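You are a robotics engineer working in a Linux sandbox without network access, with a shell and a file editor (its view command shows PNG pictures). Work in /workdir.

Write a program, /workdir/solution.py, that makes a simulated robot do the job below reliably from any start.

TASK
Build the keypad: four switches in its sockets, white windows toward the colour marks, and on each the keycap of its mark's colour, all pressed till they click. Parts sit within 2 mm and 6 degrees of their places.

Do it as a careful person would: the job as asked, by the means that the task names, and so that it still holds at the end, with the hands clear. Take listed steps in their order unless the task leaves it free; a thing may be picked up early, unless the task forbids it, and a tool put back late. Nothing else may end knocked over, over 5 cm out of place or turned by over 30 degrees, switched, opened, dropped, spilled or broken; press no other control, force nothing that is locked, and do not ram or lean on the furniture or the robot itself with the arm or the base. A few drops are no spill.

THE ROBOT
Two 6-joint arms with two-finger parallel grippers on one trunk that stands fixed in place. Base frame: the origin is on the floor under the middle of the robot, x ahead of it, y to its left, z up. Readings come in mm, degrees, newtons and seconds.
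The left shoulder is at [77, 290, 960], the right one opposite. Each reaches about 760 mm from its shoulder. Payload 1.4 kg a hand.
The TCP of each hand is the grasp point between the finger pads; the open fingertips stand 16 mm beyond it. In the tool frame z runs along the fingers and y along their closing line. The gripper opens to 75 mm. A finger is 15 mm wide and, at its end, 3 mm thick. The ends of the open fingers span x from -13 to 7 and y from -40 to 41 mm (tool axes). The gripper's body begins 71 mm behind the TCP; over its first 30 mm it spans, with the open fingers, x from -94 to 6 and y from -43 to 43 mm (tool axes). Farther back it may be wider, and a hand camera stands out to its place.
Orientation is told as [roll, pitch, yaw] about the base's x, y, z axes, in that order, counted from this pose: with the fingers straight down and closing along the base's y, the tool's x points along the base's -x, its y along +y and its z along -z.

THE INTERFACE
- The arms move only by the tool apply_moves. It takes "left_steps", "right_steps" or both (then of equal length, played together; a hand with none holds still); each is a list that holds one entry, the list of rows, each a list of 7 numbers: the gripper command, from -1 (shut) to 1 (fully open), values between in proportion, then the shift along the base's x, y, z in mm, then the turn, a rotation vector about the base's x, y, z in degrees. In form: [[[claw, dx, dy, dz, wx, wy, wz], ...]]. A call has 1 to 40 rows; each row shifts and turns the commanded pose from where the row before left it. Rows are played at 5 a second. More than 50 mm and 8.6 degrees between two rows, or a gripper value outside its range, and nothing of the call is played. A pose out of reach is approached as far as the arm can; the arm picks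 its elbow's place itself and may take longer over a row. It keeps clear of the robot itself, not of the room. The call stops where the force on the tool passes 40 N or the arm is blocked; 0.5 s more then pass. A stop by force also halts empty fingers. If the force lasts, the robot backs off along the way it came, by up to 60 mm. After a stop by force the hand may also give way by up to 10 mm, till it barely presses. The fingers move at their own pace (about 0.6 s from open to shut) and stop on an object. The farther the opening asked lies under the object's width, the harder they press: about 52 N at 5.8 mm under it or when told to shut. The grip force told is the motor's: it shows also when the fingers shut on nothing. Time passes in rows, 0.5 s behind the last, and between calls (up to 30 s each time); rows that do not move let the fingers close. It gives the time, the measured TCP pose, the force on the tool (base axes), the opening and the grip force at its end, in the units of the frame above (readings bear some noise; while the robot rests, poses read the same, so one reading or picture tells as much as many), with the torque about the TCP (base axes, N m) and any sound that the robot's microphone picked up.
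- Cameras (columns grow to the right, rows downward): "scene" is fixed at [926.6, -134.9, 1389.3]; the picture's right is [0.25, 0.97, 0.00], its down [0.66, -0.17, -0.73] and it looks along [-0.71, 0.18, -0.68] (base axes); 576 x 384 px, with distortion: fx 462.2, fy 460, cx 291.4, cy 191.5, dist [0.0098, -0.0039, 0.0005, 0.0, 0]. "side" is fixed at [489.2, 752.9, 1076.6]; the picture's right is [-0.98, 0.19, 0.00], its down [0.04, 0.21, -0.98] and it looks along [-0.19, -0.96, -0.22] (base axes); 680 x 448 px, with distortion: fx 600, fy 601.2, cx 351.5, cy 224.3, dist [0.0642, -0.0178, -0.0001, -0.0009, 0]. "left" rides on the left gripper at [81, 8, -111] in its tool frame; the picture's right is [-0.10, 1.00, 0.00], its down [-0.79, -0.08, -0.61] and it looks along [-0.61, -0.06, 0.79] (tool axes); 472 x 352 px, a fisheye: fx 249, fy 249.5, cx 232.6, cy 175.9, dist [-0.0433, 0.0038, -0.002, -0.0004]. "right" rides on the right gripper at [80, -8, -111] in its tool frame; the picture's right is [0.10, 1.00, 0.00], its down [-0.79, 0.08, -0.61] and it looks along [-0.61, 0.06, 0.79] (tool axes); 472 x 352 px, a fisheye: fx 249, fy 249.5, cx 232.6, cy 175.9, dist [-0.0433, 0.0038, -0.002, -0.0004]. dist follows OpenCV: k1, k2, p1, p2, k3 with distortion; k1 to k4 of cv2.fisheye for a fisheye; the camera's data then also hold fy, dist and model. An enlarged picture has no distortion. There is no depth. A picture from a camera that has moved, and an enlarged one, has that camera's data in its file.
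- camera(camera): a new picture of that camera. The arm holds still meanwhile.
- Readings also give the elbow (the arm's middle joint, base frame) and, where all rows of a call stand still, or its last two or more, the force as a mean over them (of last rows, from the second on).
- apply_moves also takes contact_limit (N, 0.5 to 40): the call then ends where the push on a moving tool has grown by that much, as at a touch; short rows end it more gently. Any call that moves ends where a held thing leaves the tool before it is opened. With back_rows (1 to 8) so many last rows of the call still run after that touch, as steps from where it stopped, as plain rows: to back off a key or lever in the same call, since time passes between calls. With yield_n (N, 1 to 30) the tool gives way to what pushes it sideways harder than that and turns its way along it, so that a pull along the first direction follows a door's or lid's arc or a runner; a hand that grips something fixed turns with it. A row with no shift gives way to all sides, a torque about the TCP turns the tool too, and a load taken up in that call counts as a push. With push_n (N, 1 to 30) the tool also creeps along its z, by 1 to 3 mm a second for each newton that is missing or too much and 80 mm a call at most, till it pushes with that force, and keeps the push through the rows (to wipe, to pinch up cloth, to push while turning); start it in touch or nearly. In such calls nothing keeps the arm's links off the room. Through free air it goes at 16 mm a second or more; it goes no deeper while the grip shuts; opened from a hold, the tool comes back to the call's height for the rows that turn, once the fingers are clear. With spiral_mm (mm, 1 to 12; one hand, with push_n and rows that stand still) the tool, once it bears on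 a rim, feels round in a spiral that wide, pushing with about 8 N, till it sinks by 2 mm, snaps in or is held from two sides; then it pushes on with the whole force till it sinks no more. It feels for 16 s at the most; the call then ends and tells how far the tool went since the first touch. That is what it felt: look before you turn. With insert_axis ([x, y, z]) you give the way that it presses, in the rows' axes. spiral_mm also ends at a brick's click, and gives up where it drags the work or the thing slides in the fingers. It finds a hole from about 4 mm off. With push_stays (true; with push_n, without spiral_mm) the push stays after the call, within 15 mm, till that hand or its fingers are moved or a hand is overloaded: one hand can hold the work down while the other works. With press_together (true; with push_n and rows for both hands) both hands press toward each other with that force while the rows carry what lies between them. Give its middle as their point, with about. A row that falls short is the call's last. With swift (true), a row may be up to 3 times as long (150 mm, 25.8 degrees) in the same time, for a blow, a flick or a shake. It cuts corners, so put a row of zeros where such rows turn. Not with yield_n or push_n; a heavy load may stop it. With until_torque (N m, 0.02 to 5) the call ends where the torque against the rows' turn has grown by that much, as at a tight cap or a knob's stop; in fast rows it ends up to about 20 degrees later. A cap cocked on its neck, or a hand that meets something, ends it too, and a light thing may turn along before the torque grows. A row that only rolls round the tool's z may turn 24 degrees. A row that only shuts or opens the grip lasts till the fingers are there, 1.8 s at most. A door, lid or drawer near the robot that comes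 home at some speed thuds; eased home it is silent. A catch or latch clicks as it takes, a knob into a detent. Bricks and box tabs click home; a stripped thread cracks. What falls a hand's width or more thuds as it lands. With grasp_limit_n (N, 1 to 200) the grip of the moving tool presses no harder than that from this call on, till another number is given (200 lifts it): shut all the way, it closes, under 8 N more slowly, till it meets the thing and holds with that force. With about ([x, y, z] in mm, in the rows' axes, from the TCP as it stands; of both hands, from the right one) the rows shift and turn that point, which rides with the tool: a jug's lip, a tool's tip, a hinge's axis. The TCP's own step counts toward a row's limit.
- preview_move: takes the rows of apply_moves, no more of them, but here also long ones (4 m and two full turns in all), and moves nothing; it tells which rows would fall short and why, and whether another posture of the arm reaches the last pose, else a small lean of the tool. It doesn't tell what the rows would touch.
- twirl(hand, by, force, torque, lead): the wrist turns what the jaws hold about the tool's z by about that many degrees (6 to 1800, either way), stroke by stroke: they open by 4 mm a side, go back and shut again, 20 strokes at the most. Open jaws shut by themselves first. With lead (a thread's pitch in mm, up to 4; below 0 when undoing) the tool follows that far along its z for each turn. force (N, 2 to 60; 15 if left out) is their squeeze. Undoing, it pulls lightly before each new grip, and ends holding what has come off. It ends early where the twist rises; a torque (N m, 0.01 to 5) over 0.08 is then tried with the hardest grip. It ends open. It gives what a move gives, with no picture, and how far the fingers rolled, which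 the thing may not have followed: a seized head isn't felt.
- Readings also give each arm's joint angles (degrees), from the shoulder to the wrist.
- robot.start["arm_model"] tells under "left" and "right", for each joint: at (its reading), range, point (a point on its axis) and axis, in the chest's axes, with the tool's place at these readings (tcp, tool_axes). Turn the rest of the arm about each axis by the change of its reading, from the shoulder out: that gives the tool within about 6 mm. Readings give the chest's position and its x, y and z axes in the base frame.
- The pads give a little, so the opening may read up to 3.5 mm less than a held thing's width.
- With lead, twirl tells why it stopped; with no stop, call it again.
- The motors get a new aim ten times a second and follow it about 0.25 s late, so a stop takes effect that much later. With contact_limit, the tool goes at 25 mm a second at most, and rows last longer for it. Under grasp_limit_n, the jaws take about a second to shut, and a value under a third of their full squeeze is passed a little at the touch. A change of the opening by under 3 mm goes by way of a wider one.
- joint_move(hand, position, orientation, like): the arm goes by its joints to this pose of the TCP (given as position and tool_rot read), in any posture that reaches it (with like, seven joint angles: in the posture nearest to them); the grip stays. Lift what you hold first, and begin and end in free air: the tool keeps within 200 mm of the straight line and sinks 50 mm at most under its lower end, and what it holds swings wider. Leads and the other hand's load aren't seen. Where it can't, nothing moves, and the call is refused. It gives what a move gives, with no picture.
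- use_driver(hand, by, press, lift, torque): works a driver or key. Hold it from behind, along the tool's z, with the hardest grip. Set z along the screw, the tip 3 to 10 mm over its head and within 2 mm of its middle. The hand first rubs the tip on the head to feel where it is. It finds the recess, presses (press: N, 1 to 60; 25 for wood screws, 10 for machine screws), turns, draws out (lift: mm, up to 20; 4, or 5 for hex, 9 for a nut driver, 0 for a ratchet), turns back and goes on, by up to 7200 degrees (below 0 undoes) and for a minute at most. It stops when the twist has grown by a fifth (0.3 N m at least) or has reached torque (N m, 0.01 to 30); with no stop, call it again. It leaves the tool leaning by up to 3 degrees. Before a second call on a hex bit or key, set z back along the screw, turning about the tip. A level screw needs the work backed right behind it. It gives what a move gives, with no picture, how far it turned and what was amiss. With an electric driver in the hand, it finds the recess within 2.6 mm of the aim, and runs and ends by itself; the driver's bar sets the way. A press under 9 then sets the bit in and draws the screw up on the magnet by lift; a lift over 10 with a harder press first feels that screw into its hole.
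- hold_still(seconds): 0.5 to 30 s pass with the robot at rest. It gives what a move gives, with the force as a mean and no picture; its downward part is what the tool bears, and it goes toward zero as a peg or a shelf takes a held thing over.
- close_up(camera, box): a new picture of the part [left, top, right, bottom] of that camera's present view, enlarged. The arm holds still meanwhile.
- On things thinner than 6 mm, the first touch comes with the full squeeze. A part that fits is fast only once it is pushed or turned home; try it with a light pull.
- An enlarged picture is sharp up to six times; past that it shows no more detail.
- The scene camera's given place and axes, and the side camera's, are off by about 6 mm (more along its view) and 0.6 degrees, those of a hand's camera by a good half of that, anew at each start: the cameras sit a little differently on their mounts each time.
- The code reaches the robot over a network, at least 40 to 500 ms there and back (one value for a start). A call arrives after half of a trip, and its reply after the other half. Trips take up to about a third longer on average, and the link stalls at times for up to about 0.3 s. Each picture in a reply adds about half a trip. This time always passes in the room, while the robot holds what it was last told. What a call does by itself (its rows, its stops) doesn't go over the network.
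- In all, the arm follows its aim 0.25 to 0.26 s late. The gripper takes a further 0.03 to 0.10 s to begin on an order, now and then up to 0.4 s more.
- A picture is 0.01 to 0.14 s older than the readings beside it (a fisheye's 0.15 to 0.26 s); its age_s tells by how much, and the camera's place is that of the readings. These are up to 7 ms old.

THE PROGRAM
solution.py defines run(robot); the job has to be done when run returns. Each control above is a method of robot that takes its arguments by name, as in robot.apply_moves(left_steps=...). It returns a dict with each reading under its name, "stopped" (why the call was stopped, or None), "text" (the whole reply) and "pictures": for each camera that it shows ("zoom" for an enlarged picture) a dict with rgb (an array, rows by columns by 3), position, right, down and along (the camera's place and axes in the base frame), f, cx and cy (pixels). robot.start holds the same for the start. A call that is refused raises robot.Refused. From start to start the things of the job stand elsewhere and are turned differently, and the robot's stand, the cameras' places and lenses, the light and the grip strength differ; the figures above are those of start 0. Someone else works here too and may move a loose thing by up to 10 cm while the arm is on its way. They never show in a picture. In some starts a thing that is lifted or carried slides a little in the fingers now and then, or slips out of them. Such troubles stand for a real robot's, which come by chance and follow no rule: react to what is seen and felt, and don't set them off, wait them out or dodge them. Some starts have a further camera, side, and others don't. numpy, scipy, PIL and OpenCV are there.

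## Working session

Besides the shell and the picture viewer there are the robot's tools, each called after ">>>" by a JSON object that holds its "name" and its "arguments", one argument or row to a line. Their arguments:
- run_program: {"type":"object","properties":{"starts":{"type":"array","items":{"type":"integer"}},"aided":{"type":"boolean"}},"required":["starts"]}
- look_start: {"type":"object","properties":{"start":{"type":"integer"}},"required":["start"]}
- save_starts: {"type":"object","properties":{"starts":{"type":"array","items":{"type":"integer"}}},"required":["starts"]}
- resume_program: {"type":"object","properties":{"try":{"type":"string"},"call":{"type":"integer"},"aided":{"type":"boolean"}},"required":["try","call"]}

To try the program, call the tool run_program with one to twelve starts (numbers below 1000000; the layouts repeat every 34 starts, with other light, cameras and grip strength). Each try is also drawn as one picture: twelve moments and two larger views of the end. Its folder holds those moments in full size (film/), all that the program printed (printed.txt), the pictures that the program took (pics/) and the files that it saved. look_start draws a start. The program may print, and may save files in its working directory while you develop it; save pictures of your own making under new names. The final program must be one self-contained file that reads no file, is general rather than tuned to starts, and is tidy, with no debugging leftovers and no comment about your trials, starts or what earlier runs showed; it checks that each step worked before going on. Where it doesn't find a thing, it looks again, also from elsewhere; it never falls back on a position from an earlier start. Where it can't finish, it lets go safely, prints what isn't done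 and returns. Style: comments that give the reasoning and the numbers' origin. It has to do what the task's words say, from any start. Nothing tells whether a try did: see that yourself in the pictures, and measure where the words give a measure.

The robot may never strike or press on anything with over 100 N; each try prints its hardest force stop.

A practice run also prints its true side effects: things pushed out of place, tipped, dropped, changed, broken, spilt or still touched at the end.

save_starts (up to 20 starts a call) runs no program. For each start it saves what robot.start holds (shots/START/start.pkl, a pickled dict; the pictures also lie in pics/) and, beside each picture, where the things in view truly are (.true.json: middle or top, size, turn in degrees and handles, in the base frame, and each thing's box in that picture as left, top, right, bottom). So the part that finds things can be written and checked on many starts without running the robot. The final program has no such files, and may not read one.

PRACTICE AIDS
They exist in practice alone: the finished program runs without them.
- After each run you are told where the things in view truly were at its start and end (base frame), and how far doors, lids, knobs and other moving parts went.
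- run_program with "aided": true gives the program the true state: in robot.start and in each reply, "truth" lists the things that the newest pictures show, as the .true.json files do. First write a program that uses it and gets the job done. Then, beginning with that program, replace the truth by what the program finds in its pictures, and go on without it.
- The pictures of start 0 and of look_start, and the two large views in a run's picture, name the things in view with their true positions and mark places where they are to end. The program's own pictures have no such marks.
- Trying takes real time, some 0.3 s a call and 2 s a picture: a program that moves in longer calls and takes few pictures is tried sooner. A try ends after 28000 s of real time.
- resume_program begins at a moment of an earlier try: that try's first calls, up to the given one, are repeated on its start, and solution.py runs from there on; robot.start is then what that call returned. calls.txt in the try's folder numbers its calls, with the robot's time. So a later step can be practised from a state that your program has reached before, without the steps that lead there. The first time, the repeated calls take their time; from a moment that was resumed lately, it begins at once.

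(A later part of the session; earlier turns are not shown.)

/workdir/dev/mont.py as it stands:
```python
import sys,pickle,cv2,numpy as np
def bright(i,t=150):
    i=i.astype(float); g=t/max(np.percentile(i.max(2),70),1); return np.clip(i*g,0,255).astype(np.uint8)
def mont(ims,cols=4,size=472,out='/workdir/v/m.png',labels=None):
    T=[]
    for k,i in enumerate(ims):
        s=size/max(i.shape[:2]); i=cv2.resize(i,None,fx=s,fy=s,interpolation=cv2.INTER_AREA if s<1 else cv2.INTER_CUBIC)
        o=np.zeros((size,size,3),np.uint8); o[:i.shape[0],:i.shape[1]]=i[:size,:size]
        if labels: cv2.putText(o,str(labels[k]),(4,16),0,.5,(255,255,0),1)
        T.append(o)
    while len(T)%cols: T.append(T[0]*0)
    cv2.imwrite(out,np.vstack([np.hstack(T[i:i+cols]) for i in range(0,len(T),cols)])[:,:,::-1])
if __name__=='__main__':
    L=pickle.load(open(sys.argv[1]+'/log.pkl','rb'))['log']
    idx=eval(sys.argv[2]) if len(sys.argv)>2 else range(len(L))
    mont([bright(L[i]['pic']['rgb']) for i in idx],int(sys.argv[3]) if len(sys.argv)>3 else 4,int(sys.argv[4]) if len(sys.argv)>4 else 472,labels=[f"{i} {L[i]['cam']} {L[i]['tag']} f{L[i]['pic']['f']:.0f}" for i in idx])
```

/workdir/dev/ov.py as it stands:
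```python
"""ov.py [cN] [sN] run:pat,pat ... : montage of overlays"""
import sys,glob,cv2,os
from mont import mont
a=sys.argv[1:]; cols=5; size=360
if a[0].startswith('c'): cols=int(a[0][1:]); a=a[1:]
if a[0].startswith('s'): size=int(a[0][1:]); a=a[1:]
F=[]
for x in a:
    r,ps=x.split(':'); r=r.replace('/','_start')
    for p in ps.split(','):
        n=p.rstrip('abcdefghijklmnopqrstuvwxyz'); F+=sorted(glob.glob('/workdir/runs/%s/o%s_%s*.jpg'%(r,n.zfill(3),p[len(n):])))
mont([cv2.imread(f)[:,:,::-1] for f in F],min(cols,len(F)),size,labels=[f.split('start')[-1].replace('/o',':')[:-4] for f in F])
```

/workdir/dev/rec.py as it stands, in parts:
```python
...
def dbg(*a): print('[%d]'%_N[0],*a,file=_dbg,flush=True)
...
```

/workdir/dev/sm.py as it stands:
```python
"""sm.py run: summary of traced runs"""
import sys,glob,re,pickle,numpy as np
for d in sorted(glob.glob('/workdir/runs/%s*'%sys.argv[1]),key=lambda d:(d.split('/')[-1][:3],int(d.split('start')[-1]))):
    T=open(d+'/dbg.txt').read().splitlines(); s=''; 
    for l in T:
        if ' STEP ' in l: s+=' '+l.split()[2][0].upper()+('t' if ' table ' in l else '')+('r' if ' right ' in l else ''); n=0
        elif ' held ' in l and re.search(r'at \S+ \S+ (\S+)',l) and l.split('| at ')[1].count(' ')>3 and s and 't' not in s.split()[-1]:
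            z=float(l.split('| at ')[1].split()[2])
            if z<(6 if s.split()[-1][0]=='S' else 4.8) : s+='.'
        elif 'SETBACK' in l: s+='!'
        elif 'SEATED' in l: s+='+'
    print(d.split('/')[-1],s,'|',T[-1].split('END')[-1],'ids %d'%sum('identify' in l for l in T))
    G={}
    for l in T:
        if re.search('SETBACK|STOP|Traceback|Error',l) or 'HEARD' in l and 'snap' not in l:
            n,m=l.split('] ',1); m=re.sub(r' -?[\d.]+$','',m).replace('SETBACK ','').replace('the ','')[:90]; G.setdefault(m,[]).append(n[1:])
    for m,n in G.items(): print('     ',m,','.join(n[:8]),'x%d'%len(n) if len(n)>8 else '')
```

>>> {"name": "run_program", "arguments": {
  "starts": [200,201,202,203,204,205,206,207],
  "aided": false
}}

```text
start 200: the program ran to its end; ended at 829 s after 505 calls; force stops 0; side effects: none; picture: runs/029_start200/film.png
truly, at the start (base frame, mm): keypad case middle [425.0, 122.0, 759.0], turned -164.0 degrees; key switch middle [473.0, -120.0, 759.0], turned 124.0 degrees; key switch middle [597.0, -13.0, 759.0], turned -126.0 degrees; key switch middle [375.0, -32.0, 759.0], turned 125.0 degrees; key switch middle [455.0, -92.0, 759.0], turned -41.0 degrees; green keycap middle [541.0, 90.0, 755.0], turned 83.0 degrees; red keycap middle [557.0, -146.0, 755.0], turned 118.0 degrees; blue keycap middle [532.0, -179.0, 755.0], turned -170.0 degrees; yellow keycap middle [496.0, -61.0, 755.0], turned 147.0 degrees; red circuit board middle [520.0, 209.0, 753.0], turned -45.0 degrees; switch holder middle [536.0, -37.0, 754.0], turned -45.0 degrees; antistatic brush middle [581.0, 123.0, 758.0], turned -37.0 degrees; pair of tweezers middle [269.0, 483.0, 755.0], turned -89.0 degrees; tweezer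 leg middle [275.0, 471.0, 755.0], turned to -0.0 degrees (shut 0.0, open 4.0); test key middle [573.0, 398.0, 768.0], slid to -0.0 (shut 0.0, open 2.0); parts tray middle [684.0, 40.0, 758.0], turned -45.0 degrees
truly, at the end (base frame, mm): keypad case middle [425.0, 121.0, 759.0], turned -165.0 degrees; key switch middle [418.0, 111.0, 769.0], turned -165.0 degrees; key switch middle [454.0, 122.0, 769.0], turned -165.0 degrees; key switch middle [399.0, 106.0, 769.0], turned -165.0 degrees; key switch middle [436.0, 116.0, 769.0], turned -165.0 degrees; green keycap middle [454.0, 122.0, 779.0], turned 105.0 degrees; red keycap middle [436.0, 116.0, 779.0], turned 105.0 degrees; blue keycap middle [418.0, 111.0, 779.0], turned -164.0 degrees; yellow keycap middle [399.0, 106.0, 779.0], turned 105.0 degrees; tweezer leg middle [275.0, 471.0, 755.0], turned to -0.0 degrees (shut 0.0, open 4.0); pair of tweezers middle [269.0, 483.0, 755.0], turned -89.0 degrees; inner frame middle [308.0, 530.0, 757.0], turned -78.0 degrees; swivel cap middle [269.0, 550.0, 758.0], turned to -0.0 degrees (shut 0.0, open 360.0); red circuit board middle [520.0, 209.0, 753.0], turned -45.0 degrees; red screwdriver middle [285.0, 607.0, 757.0], turned -106.0 degrees; test key middle [573.0, 398.0, 768.0], slid to -0.0 (shut 0.0, open 2.0)
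truly, parts that move: tweezer leg turns from 0 (shut) to 4 (open) degrees: -0 at the start, -0 to -0 on the way, -0 at the end; test key slides from 0 (shut) to 2 (open) mm: -0 at the start, -0 to -0 on the way, -0 at the end; heat key slides from 0 (shut) to 2 (open) mm: -0 at the start, -0 to -0 on the way, -0 at the end; swivel cap turns from 0 (shut) to 360 (open) degrees: -0 at the start, -0 to -0 on the way, -0 at the end; top pedestal drawer slides from 0 (shut) to 455 (open) mm: 0 at the start, 0 to 0 on the way, 0 at the end
Setback: the fingers do not get round the switch
All four switches and keycaps are home.

start 201: the program ran to its end; ended at 523 s after 301 calls; force stops 0; side effects: kp switch2 is still touched; picture: runs/029_start201/film.png
truly, at the start (base frame, mm): keypad case middle [408.0, -11.0, 759.0], turned -41.0 degrees; key switch middle [394.0, 119.0, 759.0], turned 25.0 degrees; key switch middle [308.0, 105.0, 759.0], turned 140.0 degrees; key switch middle [320.0, 171.0, 759.0], turned -59.0 degrees; key switch middle [491.0, 90.0, 759.0], turned 111.0 degrees; green keycap middle [333.0, 29.0, 755.0], turned 52.0 degrees; red keycap middle [471.0, -92.0, 755.0], turned 173.0 degrees; blue keycap middle [568.0, -12.0, 755.0], turned -66.0 degrees; yellow keycap middle [446.0, 135.0, 755.0], turned 103.0 degrees; switch holder middle [465.0, 34.0, 754.0], turned -45.0 degrees; red circuit board middle [449.0, 279.0, 753.0], turned -45.0 degrees; antistatic brush middle [510.0, 194.0, 758.0], turned -37.0 degrees; parts tray middle [613.0, 111.0, 758.0], turned -45.0 degrees; heat key middle [651.0, 179.0, 770.0], slid to -0.0 (shut 0.0, open 2.0); screen warmer middle [645.0, 292.0, 761.0], turned -45.0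 degrees; test key middle [503.0, 469.0, 768.0], slid to -0.0 (shut 0.0, open 2.0)
truly, at the end (base frame, mm): keypad case middle [409.0, -12.0, 759.0], turned -47.0 degrees; key switch middle [407.0, 0.0, 769.0], turned -47.0 degrees; key switch middle [433.0, -28.0, 769.0], turned -48.0 degrees; key switch middle [280.0, -322.0, 964.0], turned 180.0 degrees; key switch middle [473.0, 150.0, 758.0], turned 133.0 degrees; green keycap middle [333.0, 29.0, 755.0], turned 52.0 degrees; red keycap middle [471.0, -92.0, 755.0], turned 173.0 degrees; blue keycap middle [568.0, -12.0, 755.0], turned -66.0 degrees; yellow keycap middle [446.0, 135.0, 755.0], turned 103.0 degrees; red circuit board middle [449.0, 279.0, 753.0], turned -45.0 degrees; tweezer leg middle [205.0, 542.0, 755.0], turned to -0.0 degrees (shut 0.0, open 4.0); pair of tweezers middle [198.0, 554.0, 755.0], turned -89.0 degrees; test key middle [503.0, 469.0, 768.0], slid to -0.0 (shut 0.0, open 2.0); antistatic brush middle [510.0, 194.0, 758.0], turned -37.0 degrees; battery tester middle [503.0, 503.0, 759.0], turned -45.0 degrees; inner frame middle [238.0, 601.0, 757.0], turned -78.0 degrees
truly, parts that move: heat key slides from 0 (shut) to 2 (open) mm: -0 at the start, -0 to -0 on the way, -0 at the end; test key slides from 0 (shut) to 2 (open) mm: -0 at the start, -0 to -0 on the way, -0 at the end; top pedestal drawer slides from 0 (shut) to 455 (open) mm: 0 at the start, 0 to 0 on the way, 0 at the end; tweezer leg turns from 0 (shut) to 4 (open) degrees: -0 at the start, -0 to -0 on the way, -0 at the end
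Setback: the switch is not where it was
Setback: the case is not where it was
Setback: something lies where the switch was to be put down
Setback: something lies where the switch was to be put down
Setback: something lies where the switch was to be put down
Setback: something lies where the switch was to be put down
Setback: something lies where the switch was to be put down
Setback: something lies where the switch was to be put down
Setback: something lies where the switch was to be put down
Setback: something lies where the switch was to be put down
Setback: something lies where the switch was to be put down
Setback: something lies where the switch was to be put down
Setback: something lies where the switch was to be put down
Setback: something lies where the switch was to be put down
Setback: something lies where the switch was to be put down
Setback: something lies where the switch was to be put down
Setback: something lies where the switch was to be put down
Setback: something lies where the switch was to be put down
Setback: something lies where the switch was to be put down
Setback: something lies where the switch was to be put down
Setback: something lies where the switch was to be put down
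Setback: something lies where the switch was to be put down
Setback: something lies where the switch was to be put down
Setback: something lies where the switch was to be put down
Not seated: switch, yellow keycap, blue keycap, red keycap, green keycap

start 202: the program ran to its end; ended at 700 s after 455 calls; force stops 0; side effects: none; picture: runs/029_start202/film.png
truly, at the start (base frame, mm): keypad case middle [444.0, -2.0, 759.0], turned -30.0 degrees; key switch middle [497.0, 134.0, 759.0], turned 55.0 degrees; key switch middle [401.0, 73.0, 759.0], turned 158.0 degrees; key switch middle [613.0, 19.0, 759.0], turned 135.0 degrees; key switch middle [387.0, 180.0, 759.0], turned 54.0 degrees; green keycap middle [423.0, 118.0, 755.0], turned -73.0 degrees; red keycap middle [543.0, 167.0, 755.0], turned 79.0 degrees; blue keycap middle [629.0, 58.0, 755.0], turned 147.0 degrees; yellow keycap middle [563.0, 113.0, 755.0], turned 61.0 degrees; red circuit board middle [520.0, 280.0, 753.0], turned -45.0 degrees; switch holder middle [536.0, 34.0, 754.0], turned -45.0 degrees; antistatic brush middle [581.0, 194.0, 758.0], turned -37.0 degrees; pair of tweezers middle [269.0, 554.0, 755.0], turned -89.0 degrees; tweezer leg middle [275.0, 542.0, 755.0], turned to -0.0 degrees (shut 0.0, open 4.0); test key middle [573.0, 469.0, 768.0], slid to -0.0 (shut 0.0, open 2.0); inner frame middle [308.0, 601.0, 757.0], turned -78.0 degrees
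truly, at the end (base frame, mm): keypad case middle [445.0, -2.0, 759.0], turned -30.0 degrees; key switch middle [424.0, 19.0, 769.0], turned -30.0 degrees; key switch middle [457.0, -1.0, 769.0], turned -30.0 degrees; key switch middle [474.0, -10.0, 769.0], turned -31.0 degrees; key switch middle [441.0, 9.0, 769.0], turned -30.0 degrees; green keycap middle [424.0, 19.0, 779.0], turned -30.0 degrees; red keycap middle [441.0, 9.0, 779.0], turned 59.0 degrees; blue keycap middle [457.0, -1.0, 779.0], turned 148.0 degrees; yellow keycap middle [474.0, -10.0, 779.0], turned 61.0 degrees; pair of tweezers middle [269.0, 554.0, 755.0], turned -89.0 degrees; tweezer leg middle [275.0, 542.0, 755.0], turned to -0.0 degrees (shut 0.0, open 4.0); red circuit board middle [520.0, 280.0, 753.0], turned -45.0 degrees; inner frame middle [308.0, 601.0, 757.0], turned -78.0 degrees; swivel cap middle [269.0, 621.0, 758.0], turned to -0.0 degrees (shut 0.0, open 360.0); test key middle [573.0, 469.0, 768.0], slid to -0.0 (shut 0.0, open 2.0); antistatic brush middle [581.0, 194.0, 758.0], turned -37.0 degrees
truly, parts that move: tweezer leg turns from 0 (shut) to 4 (open) degrees: -0 at the start, -0 to -0 on the way, -0 at the end; test key slides from 0 (shut) to 2 (open) mm: -0 at the start, -0 to -0 on the way, -0 at the end; heat key slides from 0 (shut) to 2 (open) mm: -0 at the start, -0 to -0 on the way, -0 at the end; top pedestal drawer slides from 0 (shut) to 455 (open) mm: 0 at the start, 0 to 0 on the way, 0 at the end; swivel cap turns from 0 (shut) to 360 (open) degrees: -0 at the start, -0 to -0 on the way, -0 at the end
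All four switches and keycaps are home.

start 203: the program ran to its end; ended at 736 s after 472 calls; force stops 0; side effects: none; picture: runs/029_start203/film.png
truly, at the start (base frame, mm): keypad case middle [497.0, 51.0, 759.0], turned -45.0 degrees; key switch middle [465.0, 288.0, 759.0], turned -136.0 degrees; key switch middle [377.0, 151.0, 759.0], turned -113.0 degrees; key switch middle [584.0, 171.0, 759.0], turned 71.0 degrees; key switch middle [436.0, 122.0, 759.0], turned -93.0 degrees; green keycap middle [454.0, 10.0, 755.0], turned 146.0 degrees; red keycap middle [491.0, 207.0, 755.0], turned -138.0 degrees; blue keycap middle [563.0, -10.0, 755.0], turned -75.0 degrees; yellow keycap middle [415.0, 169.0, 755.0], turned -91.0 degrees; red circuit board middle [520.0, 350.0, 753.0], turned -45.0 degrees; switch holder middle [536.0, 105.0, 754.0], turned -45.0 degrees; antistatic brush middle [581.0, 264.0, 758.0], turned -37.0 degrees; parts tray middle [684.0, 182.0, 758.0], turned -45.0 degrees; test key middle [573.0, 540.0, 768.0], slid to -0.0 (shut 0.0, open 2.0); tweezer leg middle [275.0, 613.0, 755.0], turned to -0.0 degrees (shut 0.0, open 4.0); pair of tweezers middle [269.0, 625.0, 755.0], turned -89.0 degrees
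truly, at the end (base frame, mm): keypad case middle [498.0, 52.0, 759.0], turned -44.0 degrees; key switch middle [509.0, 51.0, 769.0], turned -44.0 degrees; key switch middle [482.0, 77.0, 769.0], turned -44.0 degrees; key switch middle [523.0, 37.0, 769.0], turned -44.0 degrees; key switch middle [496.0, 64.0, 769.0], turned -44.0 degrees; green keycap middle [482.0, 77.0, 779.0], turned 136.0 degrees; red keycap middle [496.0, 64.0, 779.0], turned -135.0 degrees; blue keycap middle [509.0, 51.0, 779.0], turned -46.0 degrees; yellow keycap middle [523.0, 37.0, 779.0], turned -45.0 degrees; red circuit board middle [520.0, 350.0, 753.0], turned -45.0 degrees; antistatic brush middle [581.0, 264.0, 758.0], turned -37.0 degrees; pair of tweezers middle [269.0, 625.0, 755.0], turned -89.0 degrees; tweezer leg middle [275.0, 613.0, 755.0], turned to -0.0 degrees (shut 0.0, open 4.0); switch holder middle [536.0, 105.0, 754.0], turned -45.0 degrees; test key middle [573.0, 540.0, 768.0], slid to -0.0 (shut 0.0, open 2.0); inner frame middle [308.0, 672.0, 757.0], turned -78.0 degrees
truly, parts that move: test key slides from 0 (shut) to 2 (open) mm: -0 at the start, -0 to -0 on the way, -0 at the end; tweezer leg turns from 0 (shut) to 4 (open) degrees: -0 at the start, -0 to -0 on the way, -0 at the end; heat key slides from 0 (shut) to 2 (open) mm: -0 at the start, -0 to -0 on the way, -0 at the end; top pedestal drawer slides from 0 (shut) to 455 (open) mm: 0 at the start, 0 to 0 on the way, 0 at the end
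All four switches and keycaps are home.

start 204: the program ran to its end; ended at 948 s after 546 calls; force stops 0; side effects: none; picture: runs/029_start204/film.png
truly, at the start (base frame, mm): keypad case middle [431.0, -49.0, 759.0], turned -171.0 degrees; key switch middle [364.0, 72.0, 759.0], turned -176.0 degrees; key switch middle [386.0, 152.0, 759.0], turned -45.0 degrees; key switch middle [312.0, 76.0, 759.0], turned 81.0 degrees; key switch middle [380.0, 22.0, 759.0], turned -78.0 degrees; green keycap middle [542.0, 68.0, 755.0], turned 109.0 degrees; red keycap middle [589.0, 19.0, 755.0], turned -73.0 degrees; blue keycap middle [555.0, -88.0, 755.0], turned 15.0 degrees; yellow keycap middle [492.0, -146.0, 755.0], turned 140.0 degrees; switch holder middle [501.0, -1.0, 754.0], turned -45.0 degrees; red circuit board middle [484.0, 244.0, 753.0], turned -45.0 degrees; antistatic brush middle [546.0, 158.0, 758.0], turned -37.0 degrees; parts tray middle [648.0, 76.0, 758.0], turned -45.0 degrees; test key middle [538.0, 433.0, 768.0], slid to -0.0 (shut 0.0, open 2.0); tweezer leg middle [240.0, 507.0, 755.0], turned to -0.0 degrees (shut 0.0, open 4.0); pair of tweezers middle [234.0, 518.0, 755.0], turned -89.0 degrees
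truly, at the end (base frame, mm): keypad case middle [431.0, -49.0, 759.0], turned -172.0 degrees; key switch middle [404.0, -60.0, 769.0], turned -172.0 degrees; key switch middle [441.0, -55.0, 769.0], turned -172.0 degrees; key switch middle [423.0, -57.0, 769.0], turned -172.0 degrees; key switch middle [460.0, -52.0, 769.0], turned -171.0 degrees; green keycap middle [460.0, -52.0, 779.0], turned 97.0 degrees; red keycap middle [441.0, -55.0, 779.0], turned -80.0 degrees; blue keycap middle [423.0, -57.0, 779.0], turned 8.0 degrees; yellow keycap middle [404.0, -60.0, 779.0], turned -171.0 degrees; tweezer leg middle [240.0, 507.0, 755.0], turned to -0.0 degrees (shut 0.0, open 4.0); pair of tweezers middle [234.0, 518.0, 755.0], turned -89.0 degrees; red circuit board middle [484.0, 244.0, 753.0], turned -45.0 degrees; inner frame middle [273.0, 566.0, 757.0], turned -78.0 degrees; test key middle [538.0, 433.0, 768.0], slid to -0.0 (shut 0.0, open 2.0); swivel cap middle [233.0, 586.0, 758.0], turned to -0.0 degrees (shut 0.0, open 360.0); battery tester middle [539.0, 468.0, 759.0], turned -45.0 degrees
truly, parts that move: test key slides from 0 (shut) to 2 (open) mm: -0 at the start, -0 to -0 on the way, -0 at the end; tweezer leg turns from 0 (shut) to 4 (open) degrees: -0 at the start, -0 to -0 on the way, -0 at the end; heat key slides from 0 (shut) to 2 (open) mm: -0 at the start, -0 to -0 on the way, -0 at the end; top pedestal drawer slides from 0 (shut) to 455 (open) mm: 0 at the start, 0 to 0 on the way, 0 at the end; swivel cap turns from 0 (shut) to 360 (open) degrees: -0 at the start, -0 to -0 on the way, -0 at the end
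Setback: the right arm stopped: stopped in row 8 (right hand): the held thing left the tool; the commanded pose is now the measured one
All four switches and keycaps are home.

start 205: the program ran to its end; ended at 791 s after 503 calls; force stops 0; side effects: none; picture: runs/029_start205/film.png
truly, at the start (base frame, mm): keypad case middle [316.0, 204.0, 759.0], turned -34.0 degrees; key switch middle [497.0, -15.0, 759.0], turned -30.0 degrees; key switch middle [354.0, 67.0, 759.0], turned -76.0 degrees; key switch middle [504.0, -55.0, 759.0], turned -47.0 degrees; key switch middle [557.0, 84.0, 759.0], turned 29.0 degrees; green keycap middle [596.0, 61.0, 755.0], turned 26.0 degrees; red keycap middle [464.0, 39.0, 755.0], turned -101.0 degrees; blue keycap middle [440.0, 206.0, 755.0], turned 118.0 degrees; yellow keycap middle [463.0, -34.0, 755.0], turned 68.0 degrees; switch holder middle [501.0, 69.0, 754.0], turned -45.0 degrees; red circuit board middle [484.0, 315.0, 753.0], turned -45.0 degrees; antistatic brush middle [546.0, 229.0, 758.0], turned -37.0 degrees; parts tray middle [648.0, 147.0, 758.0], turned -45.0 degrees
truly, at the end (base frame, mm): keypad case middle [318.0, 203.0, 759.0], turned -34.0 degrees; key switch middle [330.0, 203.0, 769.0], turned -34.0 degrees; key switch middle [346.0, 193.0, 769.0], turned -34.0 degrees; key switch middle [314.0, 214.0, 769.0], turned -34.0 degrees; key switch middle [298.0, 224.0, 769.0], turned -34.0 degrees; green keycap middle [298.0, 224.0, 779.0], turned 56.0 degrees; red keycap middle [314.0, 214.0, 779.0], turned -33.0 degrees; blue keycap middle [330.0, 203.0, 779.0], turned 147.0 degrees; yellow keycap middle [346.0, 193.0, 779.0], turned -35.0 degrees; red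 circuit board middle [484.0, 315.0, 753.0], turned -45.0 degrees; tweezer leg middle [240.0, 578.0, 755.0], turned to -0.0 degrees (shut 0.0, open 4.0); pair of tweezers middle [234.0, 589.0, 755.0], turned -89.0 degrees; antistatic brush middle [546.0, 229.0, 758.0], turned -37.0 degrees; test key middle [538.0, 504.0, 768.0], slid to -0.0 (shut 0.0, open 2.0); inner frame middle [273.0, 636.0, 757.0], turned -78.0 degrees; switch holder middle [501.0, 69.0, 754.0], turned -45.0 degrees
truly, parts that move: heat key slides from 0 (shut) to 2 (open) mm: -0 at the start, -0 to -0 on the way, -0 at the end; test key slides from 0 (shut) to 2 (open) mm: -0 at the start, -0 to -0 on the way, -0 at the end; tweezer leg turns from 0 (shut) to 4 (open) degrees: -0 at the start, -0 to -0 on the way, -0 at the end; top pedestal drawer slides from 0 (shut) to 455 (open) mm: 0 at the start, 0 to 0 on the way, 0 at the end
All four switches and keycaps are home.

start 206: the program ran to its end; ended at 911 s after 511 calls; force stops 0; side effects: none; picture: runs/029_start206/film.png
truly, at the start (base frame, mm): keypad case middle [464.0, 18.0, 759.0], turned -37.0 degrees; key switch middle [382.0, 62.0, 759.0], turned -154.0 degrees; key switch middle [632.0, 55.0, 759.0], turned -176.0 degrees; key switch middle [378.0, 200.0, 759.0], turned -86.0 degrees; key switch middle [442.0, 140.0, 758.0], turned -70.0 degrees; green keycap middle [559.0, 111.0, 755.0], turned -135.0 degrees; red keycap middle [376.0, 111.0, 755.0], turned 170.0 degrees; blue keycap middle [303.0, 109.0, 755.0], turned -50.0 degrees; yellow keycap middle [422.0, 213.0, 755.0], turned 175.0 degrees; red circuit board middle [484.0, 315.0, 753.0], turned -45.0 degrees; antistatic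 brush middle [546.0, 229.0, 758.0], turned -37.0 degrees; switch holder middle [501.0, 69.0, 754.0], turned -45.0 degrees; test key middle [538.0, 504.0, 768.0], slid to -0.0 (shut 0.0, open 2.0); parts tray middle [648.0, 147.0, 758.0], turned -45.0 degrees; tweezer leg middle [240.0, 578.0, 755.0], turned to -0.0 degrees (shut 0.0, open 4.0); pair of tweezers middle [234.0, 589.0, 755.0], turned -89.0 degrees
truly, at the end (base frame, mm): keypad case middle [464.0, 19.0, 759.0], turned -40.0 degrees; key switch middle [461.0, 30.0, 769.0], turned -40.0 degrees; key switch middle [476.0, 18.0, 769.0], turned -40.0 degrees; key switch middle [447.0, 42.0, 769.0], turned -40.0 degrees; key switch middle [491.0, 6.0, 769.0], turned -40.0 degrees; green keycap middle [447.0, 42.0, 779.0], turned -129.0 degrees; red keycap middle [461.0, 30.0, 779.0], turned -130.0 degrees; blue keycap middle [476.0, 18.0, 779.0], turned 49.0 degrees; yellow keycap middle [491.0, 6.0, 779.0], turned -130.0 degrees; red circuit board middle [484.0, 315.0, 753.0], turned -45.0 degrees; tweezer leg middle [240.0, 578.0, 755.0], turned to -0.0 degrees (shut 0.0, open 4.0); pair of tweezers middle [234.0, 589.0, 755.0], turned -89.0 degrees; antistatic brush middle [546.0, 229.0, 758.0], turned -37.0 degrees; test key middle [538.0, 504.0, 768.0], slid to -0.0 (shut 0.0, open 2.0); inner frame middle [273.0, 636.0, 757.0], turned -78.0 degrees; switch holder middle [501.0, 69.0, 754.0], turned -45.0 degrees
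truly, parts that move: test key slides from 0 (shut) to 2 (open) mm: -0 at the start, -0 to -0 on the way, -0 at the end; tweezer leg turns from 0 (shut) to 4 (open) degrees: -0 at the start, -0 to -0 on the way, -0 at the end; heat key slides from 0 (shut) to 2 (open) mm: -0 at the start, -0 to -0 on the way, -0 at the end; top pedestal drawer slides from 0 (shut) to 455 (open) mm: 0 at the start, 0 to 0 on the way, 0 at the end
All four switches and keycaps are home.

start 207: the program ran to its end; ended at 705 s after 434 calls; force stops 0; side effects: none; picture: runs/029_start207/film.png
truly, at the start (base frame, mm): keypad case middle [486.0, -98.0, 759.0], turned -60.0 degrees; key switch middle [406.0, -11.0, 759.0], turned -156.0 degrees; key switch middle [393.0, 53.0, 759.0], turned -83.0 degrees; key switch middle [530.0, 52.0, 759.0], turned 25.0 degrees; key switch middle [585.0, -9.0, 759.0], turned 110.0 degrees; green keycap middle [346.0, 44.0, 755.0], turned 79.0 degrees; red keycap middle [428.0, -39.0, 755.0], turned -49.0 degrees; blue keycap middle [353.0, 129.0, 755.0], turned 85.0 degrees; yellow keycap middle [444.0, 107.0, 755.0], turned -13.0 degrees; red circuit board middle [484.0, 244.0, 753.0], turned -45.0 degrees; switch holder middle [501.0, -1.0, 754.0], turned -45.0 degrees; antistatic brush middle [546.0, 158.0, 758.0], turned -37.0 degrees; parts tray middle [648.0, 76.0, 758.0], turned -45.0 degrees; heat key middle [687.0, 144.0, 770.0], slid to -0.0 (shut 0.0, open 2.0); test key middle [538.0, 433.0, 768.0], slid to -0.0 (shut 0.0, open 2.0); tweezer leg middle [240.0, 507.0, 755.0], turned to -0.0 degrees (shut 0.0, open 4.0)
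truly, at the end (base frame, mm): keypad case middle [489.0, -98.0, 759.0], turned -61.0 degrees; key switch middle [509.0, -120.0, 769.0], turned -61.0 degrees; key switch middle [500.0, -103.0, 769.0], turned -61.0 degrees; key switch middle [481.0, -70.0, 769.0], turned -62.0 degrees; key switch middle [491.0, -86.0, 769.0], turned -61.0 degrees; green keycap middle [481.0, -70.0, 779.0], turned -61.0 degrees; red keycap middle [491.0, -86.0, 779.0], turned 29.0 degrees; blue keycap middle [500.0, -103.0, 779.0], turned 119.0 degrees; yellow keycap middle [509.0, -120.0, 779.0], turned 118.0 degrees; tweezer leg middle [240.0, 507.0, 755.0], turned to -0.0 degrees (shut 0.0, open 4.0); red circuit board middle [484.0, 244.0, 753.0], turned -45.0 degrees; pair of tweezers middle [234.0, 518.0, 755.0], turned -89.0 degrees; inner frame middle [273.0, 566.0, 757.0], turned -78.0 degrees; test key middle [538.0, 433.0, 768.0], slid to -0.0 (shut 0.0, open 2.0); swivel cap middle [233.0, 586.0, 758.0], turned to -0.0 degrees (shut 0.0, open 360.0); battery tester middle [539.0, 468.0, 759.0], turned -45.0 degrees
truly, parts that move: heat key slides from 0 (shut) to 2 (open) mm: -0 at the start, -0 to -0 on the way, -0 at the end; test key slides from 0 (shut) to 2 (open) mm: -0 at the start, -0 to -0 on the way, -0 at the end; tweezer leg turns from 0 (shut) to 4 (open) degrees: -0 at the start, -0 to -0 on the way, -0 at the end; top pedestal drawer slides from 0 (shut) to 455 (open) mm: 0 at the start, 0 to 0 on the way, 0 at the end; swivel cap turns from 0 (shut) to 360 (open) degrees: -0 at the start, -0 to -0 on the way, -0 at the end
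All four switches and keycaps are home.
```

```bash
cd /workdir/dev; python3 sm.py 029; grep -v "identify" ../runs/029_start201/dbg.txt | cut -c1-150 | sed -n '12,100p'
```

```text
029_start200  S+ Sr...+ Str S+ Sr! Sr..+ G.+ Yr.+ Br..+ Rr.+ |  [] cpu 121 real 785 ids 47
      fingers do not get round switch 251 
029_start201  Sr.+ S.+ S.+ St! Sr!!!!!!!!!!!!!!!!!!!!!!! |  ['switch', 'yellow keycap', 'blue keycap', 'red keycap', 'green keycap'] cpu 103 real 551 ids 32
      switch is not where it was 160 
      case is not where it was 211 
      something lies where switch was to be put down 215,219,223,227,231,235,239,243 x22
      HEARD pop 240 
029_start202  S.+ S.+ Sr..+ St S.+ G.+ R.+ Y.+ B.+ |  [] cpu 56 real 605 ids 11
029_start203  S...+ S.+ St S.+ St S.+ R.+ Y.+ G.+ B.+ |  [] cpu 70 real 660 ids 14
029_start204  Sr! Sr.+ S.+ St Sr.+ Str Sr..+ Yr.+ Br.+ G.+ Rr.+ |  [] cpu 106 real 860 ids 27
      STOP stopped in row 8 (right hand): held thing left tool; commanded pose is now measured o 78 
      right arm stopped: stopped in row 8 (right hand): held thing left tool; commanded pose is  78 
029_start205  S+ S.+ Str S.+ St S.+ B.+ R.+ Y..+ Gt G.+ |  [] cpu 88 real 715 ids 20
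029_start206  S+ S.+ St S.+ St St S..+ R.+ B.+ Y.+ G.+ |  [] cpu 127 real 842 ids 32
029_start207  Sr..+ Sr..+ S.+ Str Sr+ Rr.+ Gr.+ Yr.+ Br.+ |  [] cpu 56 real 602 ids 10
[56]  part 0.91 -0.9 -1.4 2.9 -0.4 -0.3 0.3 | miss -0.6 -1.5 -27.2
[58]  part 0.91 -0.1 -0.2 0.2 -0.0 -0.1 -0.0 | miss 0.7 -0.9 -13.8
[60]  part 0.83 0.5 -0.1 0.2 -0.0 -0.2 0.0 | miss 1.1 0.2 1.2
[62]  grip 14.5
[64]  held 0.86 0.7 0.1 0.2 -0.7 -0.5 -0.0 | at  F-2
[67] case right 0.92 -1.1 1.7 -0.0 -0.3 0.3 0.3
[67]  held 0.84 0.0 -0.0 -0.0 -0.3 -0.1 -0.2 | at -1.5 0.7 27.1 -0.2 0.2 -0.2 F0
[69]  held 0.84 0.0 -0.0 0.0 -0.2 0.0 -0.2 | at -0.8 -0.3 18.2 -0.1 0.2 -0.3 F2
[71]  held 0.84 -0.1 -0.1 -0.0 -0.2 0.1 -0.2 | at 0.2 0.5 8.5 0.6 -0.2 -0.5 F2
[73]  held 0.80 0.0 0.1 0.1 0.3 -0.1 0.2 | at -0.0 0.0 3.1 -0.5 -0.1 -0.1 F7
[80] case right 0.87 1.1 -0.1 0.7 -0.0 -0.3 -0.2
[80]  seat switch open 0.98 0.7 0.0 2.3 -1.3 -0.5 -0.5 right p10
[85] HEARD snap
[86]  push F6 drift 0.8 steps 3
[86] SEATED switch Fmax 7
[86] STEP switch (327 178 760.1 h121 t1) left pitch -0>0 key3 (401 20 768.1 h139 t0) cost 0.0 t92
[92]  part 0.86 2.8 -0.2 -1.5 0.2 -0.1 0.5 | miss 3.1 -1.5 -31.1
[94]  part 0.79 0.2 -0.8 0.0 0.0 -0.1 -0.1 | miss 0.7 -1.0 -13.7
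[96]  part 0.73 -0.2 -0.4 0.2 0.2 0.0 -0.1 | miss 0.0 -0.3 -0.4
[98]  grip 14.5
[100]  held 0.93 0.2 -0.0 -0.6 1.3 -0.3 -0.3 | at  F-2
[103] case left 0.91 -1.3 -1.0 -0.5 0.2 0.8 -0.3
[103]  held 0.94 0.1 0.0 0.0 -0.2 -0.2 -0.1 | at 0.0 -1.2 27.6 -0.4 0.8 -0.1 F1
[105]  held 0.86 -0.0 0.0 0.0 -0.1 0.2 -0.1 | at 0.4 1.0 15.4 0.3 0.1 0.1 F0
[107]  held 0.85 -0.0 0.0 0.0 0.3 0.1 0.2 | at 0.2 0.8 10.4 0.2 -0.0 0.3 F1
[109]  held 0.63 -0.3 -0.1 -0.2 0.0 -0.1 -0.0 | at 0.2 0.1 0.9 0.6 0.3 -0.0 F3
[116] case left 0.78 -0.0 1.3 1.7 -0.3 -0.0 0.1
[116]  seat switch open 0.89 0.3 -0.1 1.6 -0.5 2.3 0.2 left p9
[121] HEARD snap
[122]  push F6 drift 1.2 steps 3
[122] SEATED switch Fmax 6
[122] STEP switch (403 124 753.2 h-155 t2) left pitch 5>5 key2 (415 8 769.6 h139 t0) cost 0.1 t209
[126]  part 0.98 0.8 1.6 5.5 1.9 0.3 1.1 | miss -0.0 2.5 -27.4
[128]  part 0.97 -0.2 -1.4 0.2 0.2 -0.0 -0.0 | miss 0.0 -2.1 -13.5
[130]  part 0.88 0.3 -0.0 -0.3 0.1 -0.0 -0.0 | miss 0.2 -0.4 -0.6
[132]  grip 14.5
[134]  held 0.89 0.1 -0.0 0.3 -0.2 -0.7 -0.2 | at  F-2
[137] case left 0.85 -0.4 -1.1 -0.4 0.5 -0.3 -0.1
[137]  held 0.82 0.0 -0.0 0.1 -0.2 -0.0 0.0 | at 1.6 -1.2 26.8 0.6 -0.1 -0.0 F0
[139]  held 0.82 -0.0 0.0 0.1 0.1 0.1 -0.1 | at 0.4 0.1 17.6 0.5 -0.1 -0.3 F1
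[141]  held 0.80 -0.1 -0.0 -0.0 0.2 0.0 0.2 | at 1.7 1.0 7.2 0.2 -0.1 0.3 F-1
[143]  held 0.73 -0.0 -0.0 -0.0 -0.2 0.4 -0.1 | at -0.5 -0.1 1.1 0.1 -0.8 0.0 F2
[150] case left 0.87 0.9 1.7 0.2 -0.1 -0.0 0.2
[150]  seat switch open 0.99 -0.0 -0.1 1.3 -0.2 -0.4 0.3 left p10
[155] HEARD snap
[156]  push F7 drift 0.8 steps 3
[156] SEATED switch Fmax 7
[156] STEP switch (499 96 758.3 h-69 t1) left pitch 10>10 table (380 80 758.6 h-60 t0) cost 6.2 t260
[160] SETBACK the switch is not where it was 0.00
[194] STEP switch (396 26 771.0 h138 t0) right pitch 0>0 key1 (430 -5 769.1 h139 t1) cost 0.0 t157
[200]  part 0.97 3.5 -5.9 -3.2 -0.1 -0.3 1.1 | miss 3.6 -5.4 -31.9
[202]  part 0.70 0.9 -1.7 -0.0 -0.2 0.4 -1.7 | miss 2.4 -4.4 -15.9
[204]  part 0.54 0.1 0.1 -0.1 0.0 -0.1 -1.9 | miss 0.2 -1.1 -1.2
[206]  grip 14.5
[208]  held 0.79 -0.3 0.2 0.0 0.5 0.4 -0.1 | at  F-4
[211] SETBACK the case is not where it was 0.11
[212]  grip 14.5
[215]  held 0.73 -0.1 -0.1 -0.0 -0.2 0.1 0.0 | at  F-2
[215] SETBACK something lies where the switch was to be put down 0.73
[216]  grip 14.5
[219]  held 0.84 -0.0 -0.0 0.0 -0.2 -0.1 -0.1 | at  F-2
[219] SETBACK something lies where the switch was to be put down 0.84
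[220]  grip 14.5
[223]  held 0.82 0.0 0.0 0.0 0.1 -0.4 0.2 | at  F-4
[223] SETBACK something lies where the switch was to be put down 0.82
[224]  grip 14.5
[227]  held 0.84 -0.0 -0.0 -0.0 -0.1 -0.1 -0.1 | at  F-2
[227] SETBACK something lies where the switch was to be put down 0.84
[228]  grip 14.5
[231]  held 0.77 -0.0 0.0 -0.0 0.1 0.1 0.0 | at  F-2
[231] SETBACK something lies where the switch was to be put down 0.77
[232]  grip 14.5
[235]  held 0.77 0.0 0.1 0.1 -0.0 -0.0 -0.0 | at  F-2
[235] SETBACK something lies where the switch was to be put down 0.77
[236]  grip 14.5
[239]  held 0.78 0.0 0.0 0.0 -0.0 -0.1 0.0 | at  F-1
[239] SETBACK something lies where the switch was to be put down 0.78
[240] HEARD pop
[240]  grip 14.5
[243]  held 0.88 -0.0 -0.1 -0.1 -0.2 -0.1 -0.2 | at  F0
[243] SETBACK something lies where the switch was to be put down 0.88
[244]  grip 14.5
[247]  held 0.89 0.1 0.0 -0.0 0.0 -0.4 0.2 | at  F0
[247] SETBACK something lies where the switch was to be put down 0.89
[248]  grip 14.5
[251]  held 0.89 0.1 0.0 -0.0 0.1 -0.1 0.1 | at  F-0
[251] SETBACK something lies where the switch was to be put down 0.89
[252]  grip 14.5
[255]  held 0.89 -0.0 0.0 -0.0 0.1 0.2 -0.0 | at  F1
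```

```bash
cd /workdir/dev; grep -n -B12 -A28 "STOP" ../runs/029_start204/dbg.txt | cut -c1-170
```

```text
15-[46] identify blue keycap 452.0 42.0 False 0.26 merit 0.00
16-[47] identify red keycap 578.0 12.0 (585 11 748.7 h16 t0) 1.00 merit 1.79
17-[48] identify green keycap 532.0 64.0 (540 61 747.2 h19 t0) 1.00 merit 1.81
18-[53] identify blue keycap 444.0 42.0 False 0.51 merit 0.00
19-[58] identify blue keycap 552.0 -94.0 (555 -100 749.3 h16 t1) 0.95 merit 1.90
20-[65] identify yellow keycap 482.0 -156.0 (486 -155 751.6 h49 t0) 1.00 merit 1.70
21-[65] STEP switch (375 18 759.3 h101 t0) right pitch -0>0 key0 (399 -66 768.8 h8 t0) cost 0.0 t117
22-[69]  part 0.90 0.9 -2.0 0.8 -0.2 -0.1 -0.2 | miss -0.8 -2.1 -30.0
23-[71]  part 0.87 -0.3 0.6 0.4 -0.1 0.0 0.1 | miss 1.1 1.3 -13.1
24-[73]  part 0.78 0.6 0.2 -0.0 -0.4 -0.1 0.1 | miss 0.7 0.9 -1.0
25-[75]  grip 13.0
26-[77]  held 0.96 0.3 0.1 -0.5 2.6 -0.3 -0.0 | at  F-1
27:[78] STOP stopped in row 8 (right hand): the held thing left the tool; the commanded pose is now the measured one
28-[78] SETBACK the right arm stopped: stopped in row 8 (right hand): the held thing left the tool; the commanded pose is now the measured one 0.96
29-[84] identify switch 320.0 -12.0 (316 -12 758.3 h116 t75) 0.82 merit 1.24
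30-[85] identify switch 490.0 172.0 False 0.24 merit 0.00
31-[86] identify switch 490.0 -36.0 False 0.19 merit 0.00
32-[87] identify switch 516.0 152.0 False 0.22 merit 0.00
33-[88] identify switch 542.0 134.0 False 0.10 merit 0.00
34-[95] identify switch 318.0 -6.0 (318 -9 755.6 h115 t77) 0.76 merit 1.08
35-[96] identify switch 474.0 246.0 False 0.41 merit 0.00
36-[97] identify switch 492.0 188.0 False 0.23 merit 0.00
37-[98] identify switch 594.0 106.0 False 0.31 merit 0.00
38-[99] identify switch 576.0 126.0 False 0.35 merit 0.00
39-[100] identify switch 572.0 282.0 False 0.31 merit 0.00
40-[105] identify switch 314.0 -4.0 (314 -5 756.1 h-154 t77) 0.74 merit 1.17
41-[106] identify switch 468.0 -14.0 False 0.48 merit 0.00
42-[107] identify switch 536.0 252.0 False 0.30 merit 0.00
43-[108] identify switch 468.0 246.0 (468 247 767.3 h135 t178) 0.59 merit 0.41
44-[109] identify switch 482.0 194.0 False 0.22 merit 0.00
45-[115] identify switch 316.4 -11.6 (316 -9 759.5 h114 t75) 0.96 merit 1.40
46-[115] EXAMINE switch (316 -12 758.3 h116 t75) (316 -9 759.5 h114 t75)
47-[115] STEP switch (360 67 757.9 h3 t0) right pitch 5>5 key0 (399 -66 768.8 h8 t0) cost 0.1 t230
48-[119]  part 0.97 0.9 -0.5 1.8 -1.1 -0.1 -0.2 | miss 0.0 -1.0 -28.7
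49-[121]  part 0.94 -0.3 0.6 -0.8 -0.2 0.0 0.1 | miss -0.2 1.1 -14.5
50-[123]  part 0.93 -0.7 1.0 0.1 0.1 -0.1 0.3 | miss -0.4 1.2 -1.2
51-[126]  part 0.91 0.6 -0.5 -0.1 0.0 0.1 -0.1 | miss 0.8 -0.1 -0.5
52-[128]  grip 14.3
53-[130]  held 0.89 -0.7 0.0 0.5 -3.8 -0.9 0.6 | at  F-0
54-[133] case right 0.85 -1.1 1.1 -0.5 -0.5 0.4 0.1
55-[133]  held 0.82 -0.0 -0.1 -0.0 -0.3 -0.1 -0.3 | at 2.0 -1.0 27.6 0.2 -0.9 -0.5 F2
```

```bash
cd /workdir/dev; grep "identify\|EXAM" ../runs/029_start201/dbg.txt | cut -c1-120 | tail -22; cat > t.py <<'E'
import glob,re,numpy as np,collections
C=collections.Counter()
for d in sorted(glob.glob('/workdir/runs/02[0-9]*')):
    try: T=open(d+'/dbg.txt').read().splitlines()
    except: continue
    g=False
    for i,l in enumerate(T):
        if ' STEP ' in l: k='switch' if l.split()[2]=='switch' else 'cap'; up=' t0)' in l.split('pitch')[0] or ' t1)' in l.split('pitch')[0]; g=None
        elif ' grip ' in l and g is None:
            g=True
            if up: C[k,round(float(l.split()[-1])*2)/2]+=1
print(sorted(C.items()))
E
python3 t.py; python3 ov.py c4 s330 029/201:160,200part,204part,208held,211fail,215held 029/204:73part,77held
```

```text
[165] identify switch 482.0 158.0 (482 159 756.5 h-137 t78) 0.85 merit 1.25
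[166] identify switch 476.0 232.0 False 0.34 merit 0.00
[167] identify switch 494.0 218.0 False 0.13 merit 0.00
[168] identify switch 518.0 200.0 False 0.10 merit 0.00
[169] identify switch 652.0 246.0 False 0.28 merit 0.00
[170] identify switch 566.0 170.0 False 0.45 merit 0.00
[171] identify switch 540.0 284.0 False 0.15 merit 0.00
[172] identify switch 552.0 178.0 False 0.43 merit 0.00
[173] identify switch 576.0 154.0 False 0.33 merit 0.00
[174] identify switch 692.0 204.0 False 0.22 merit 0.00
[179] identify switch 484.0 158.0 (482 159 757.7 h-50 t78) 0.81 merit 1.21
[180] identify switch 472.0 236.0 False 0.28 merit 0.00
[181] identify switch 574.0 150.0 False 0.35 merit 0.00
[182] identify switch 526.0 196.0 False 0.07 merit 0.00
[183] identify switch 452.0 296.0 (458 297 759.6 h40 t96) 0.71 merit 0.59
[184] identify switch 490.0 222.0 False 0.09 merit 0.00
[185] identify switch 504.0 212.0 False 0.14 merit 0.00
[186] identify switch 648.0 248.0 False 0.24 merit 0.00
[191] identify switch 472.0 234.0 False 0.23 merit 0.00
[192] identify switch 546.0 180.0 (546 178 761.0 h-28 t143) 0.61 merit 0.58
[193] identify switch 452.0 296.0 (457 296 759.1 h-139 t37) 0.64 merit 0.54
[194] identify switch 388.9 33.1 (396 26 771.0 h138 t0) 0.96 merit 1.31
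[(('cap', 16.5), 32), (('cap', 17.0), 162), (('switch', 13.0), 4), (('switch', 13.5), 2), (('switch', 14.0), 12), (('switch', 14.5), 236)]
```

View /workdir/v/m.png

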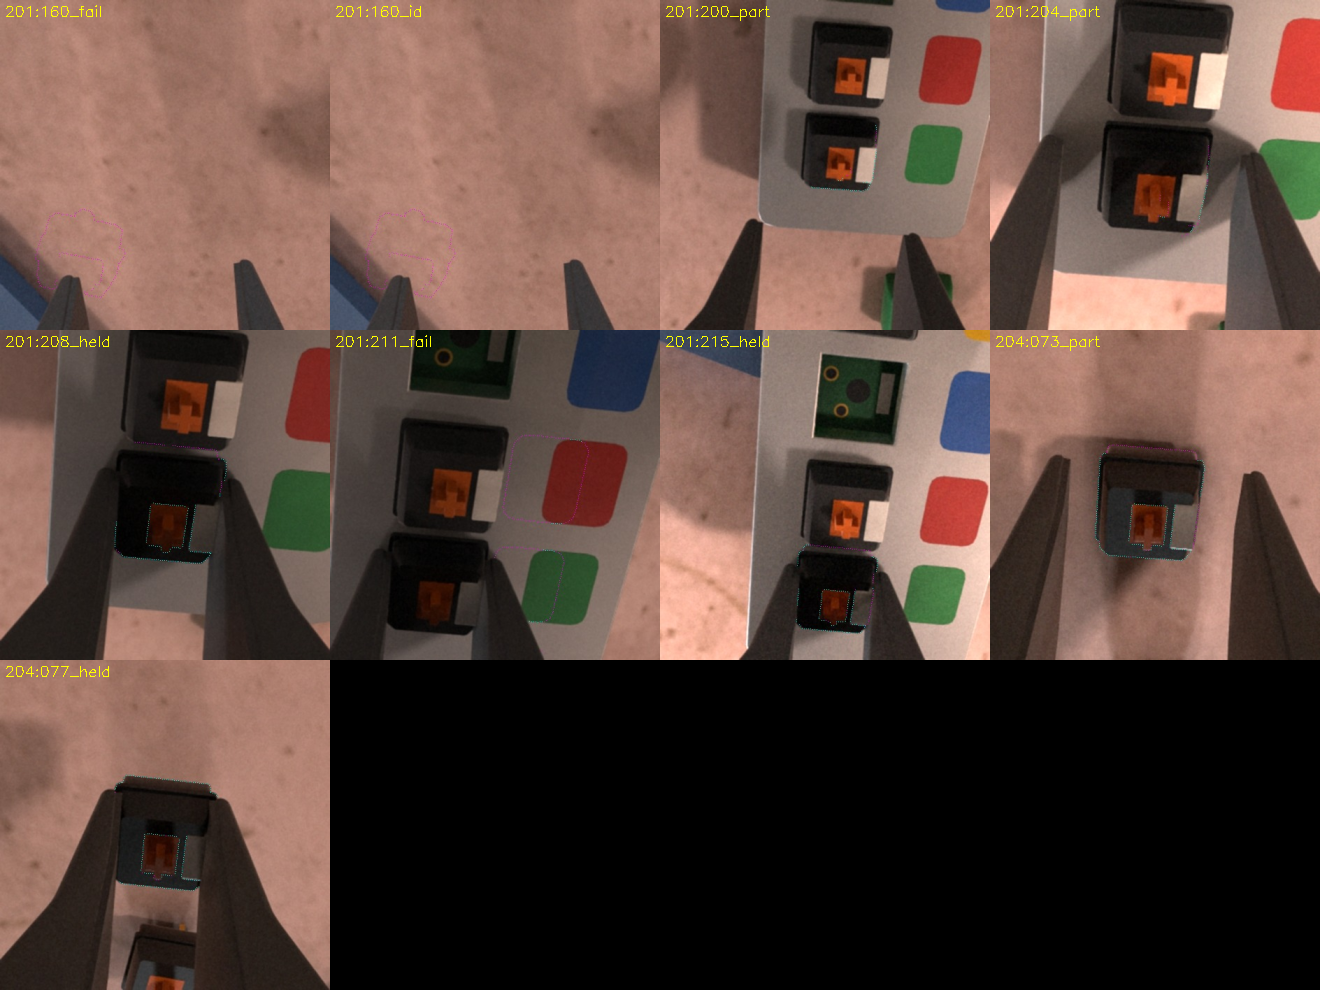

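```bash
cd /workdir/dev; cat > t.py <<'E'
import glob,re,numpy as np,collections
R=[]
for d in sorted(glob.glob('/workdir/runs/02[0-9]*')):
    try: T=open(d+'/dbg.txt').read().splitlines()
    except: continue
    g=False
    for i,l in enumerate(T):
        if ' STEP ' in l: k='switch' if l.split()[2]=='switch' else 'cap'; up=' t0)' in l.split('pitch')[0] or ' t1)' in l.split('pitch')[0]; g=None; pit=l.split('pitch')[1].split('>')[0]
        elif ' grip ' in l and g is None:
            g=True
            if up and k=='switch':
                op=float(l.split()[-1]); mz=float(T[i-1].split()[-1]); R.append((op,mz,float(pit)))
                if op<14.2:
                    nxt=[]
                    for m in T[i+1:i+14]:
                        if ' STEP ' in m: break
                        if ' held ' in m: nxt.append('%.1f'%np.linalg.norm([float(x) for x in m.split('held')[1].split()[1:4]]))
                        if 'SETBACK' in m: nxt.append(m[14:60])
                    print(d[-12:],l,'p',pit,'mz',mz,nxt)
R=np.array(R)
for a,b in ((-1.3,-.9),(-.9,-.5),(-.5,0),(0,.5),(.5,1.3)):
    m=(R[:,1]>a)&(R[:,1]<=b); print(a,b,m.sum(),(R[m,0]<13.8).sum(),(R[m,0]<14.2).sum())
E
python3 t.py
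```

```text
s/021_start7 [141]  grip 13.9 p  -0 mz -1.2 ['0.5', '0.0', '0.2', '0.1']
/023_start22 [168]  grip 13.9 p  40 mz -0.2 ['0.6', '0.1', '0.1', '0.0', '0.1']
s/023_start8 [152]  grip 13.2 p  -0 mz -0.8 ['0.8', '0.0', '0.0', '0.0']
s/023_start8 [206]  grip 14.0 p  5 mz -0.6 ['0.9', '0.1', '0.0', '0.0']
/024_start37 [121]  grip 14.0 p  5 mz -0.5 ['0.9', '0.0', '0.1', '0.1', '0.1']
/024_start40 [251]  grip 13.7 p  25 mz -1.0 ['0.6', '0.0', '0.1', '0.0', '0.0']
/025_start52 [109]  grip 13.9 p  20 mz -1.2 ['0.3', '0.1']
/025_start58 [176]  grip 13.2 p  -0 mz 0.8 ['1.6', '0.1', '0.0', '0.0', '0.1']
/025_start59 [107]  grip 13.9 p  5 mz -0.9 ['0.5', '0.1', '0.1', '0.1', '0.1']
/026_start61 [174]  grip 14.0 p  1 mz -0.7 ['1.0', '0.0']
/026_start64 [114]  grip 13.9 p  5 mz -1.1 ['0.9', '0.0', '0.1', '0.1', '0.1']
/026_start65 [172]  grip 13.7 p  -0 mz -1.0 ['0.9', '0.1', '0.0', '0.1']
/026_start67 [152]  grip 12.9 p  1 mz -0.8 ['0.7', '0.1']
029_start200 [117]  grip 14.1 p  5 mz -0.8 ['0.9', '0.0', '0.1', '0.1']Traceback (most recent call last):
  File "/workdir/dev/t.py", line 17, in <module>
    if ' held ' in m: nxt.append('%.1f'%np.linalg.norm([float(x) for x in m.split('held')[1].split()[1:4]]))
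                                                        ~~~~~^^^
ValueError: could not convert string to float: 'left'
```

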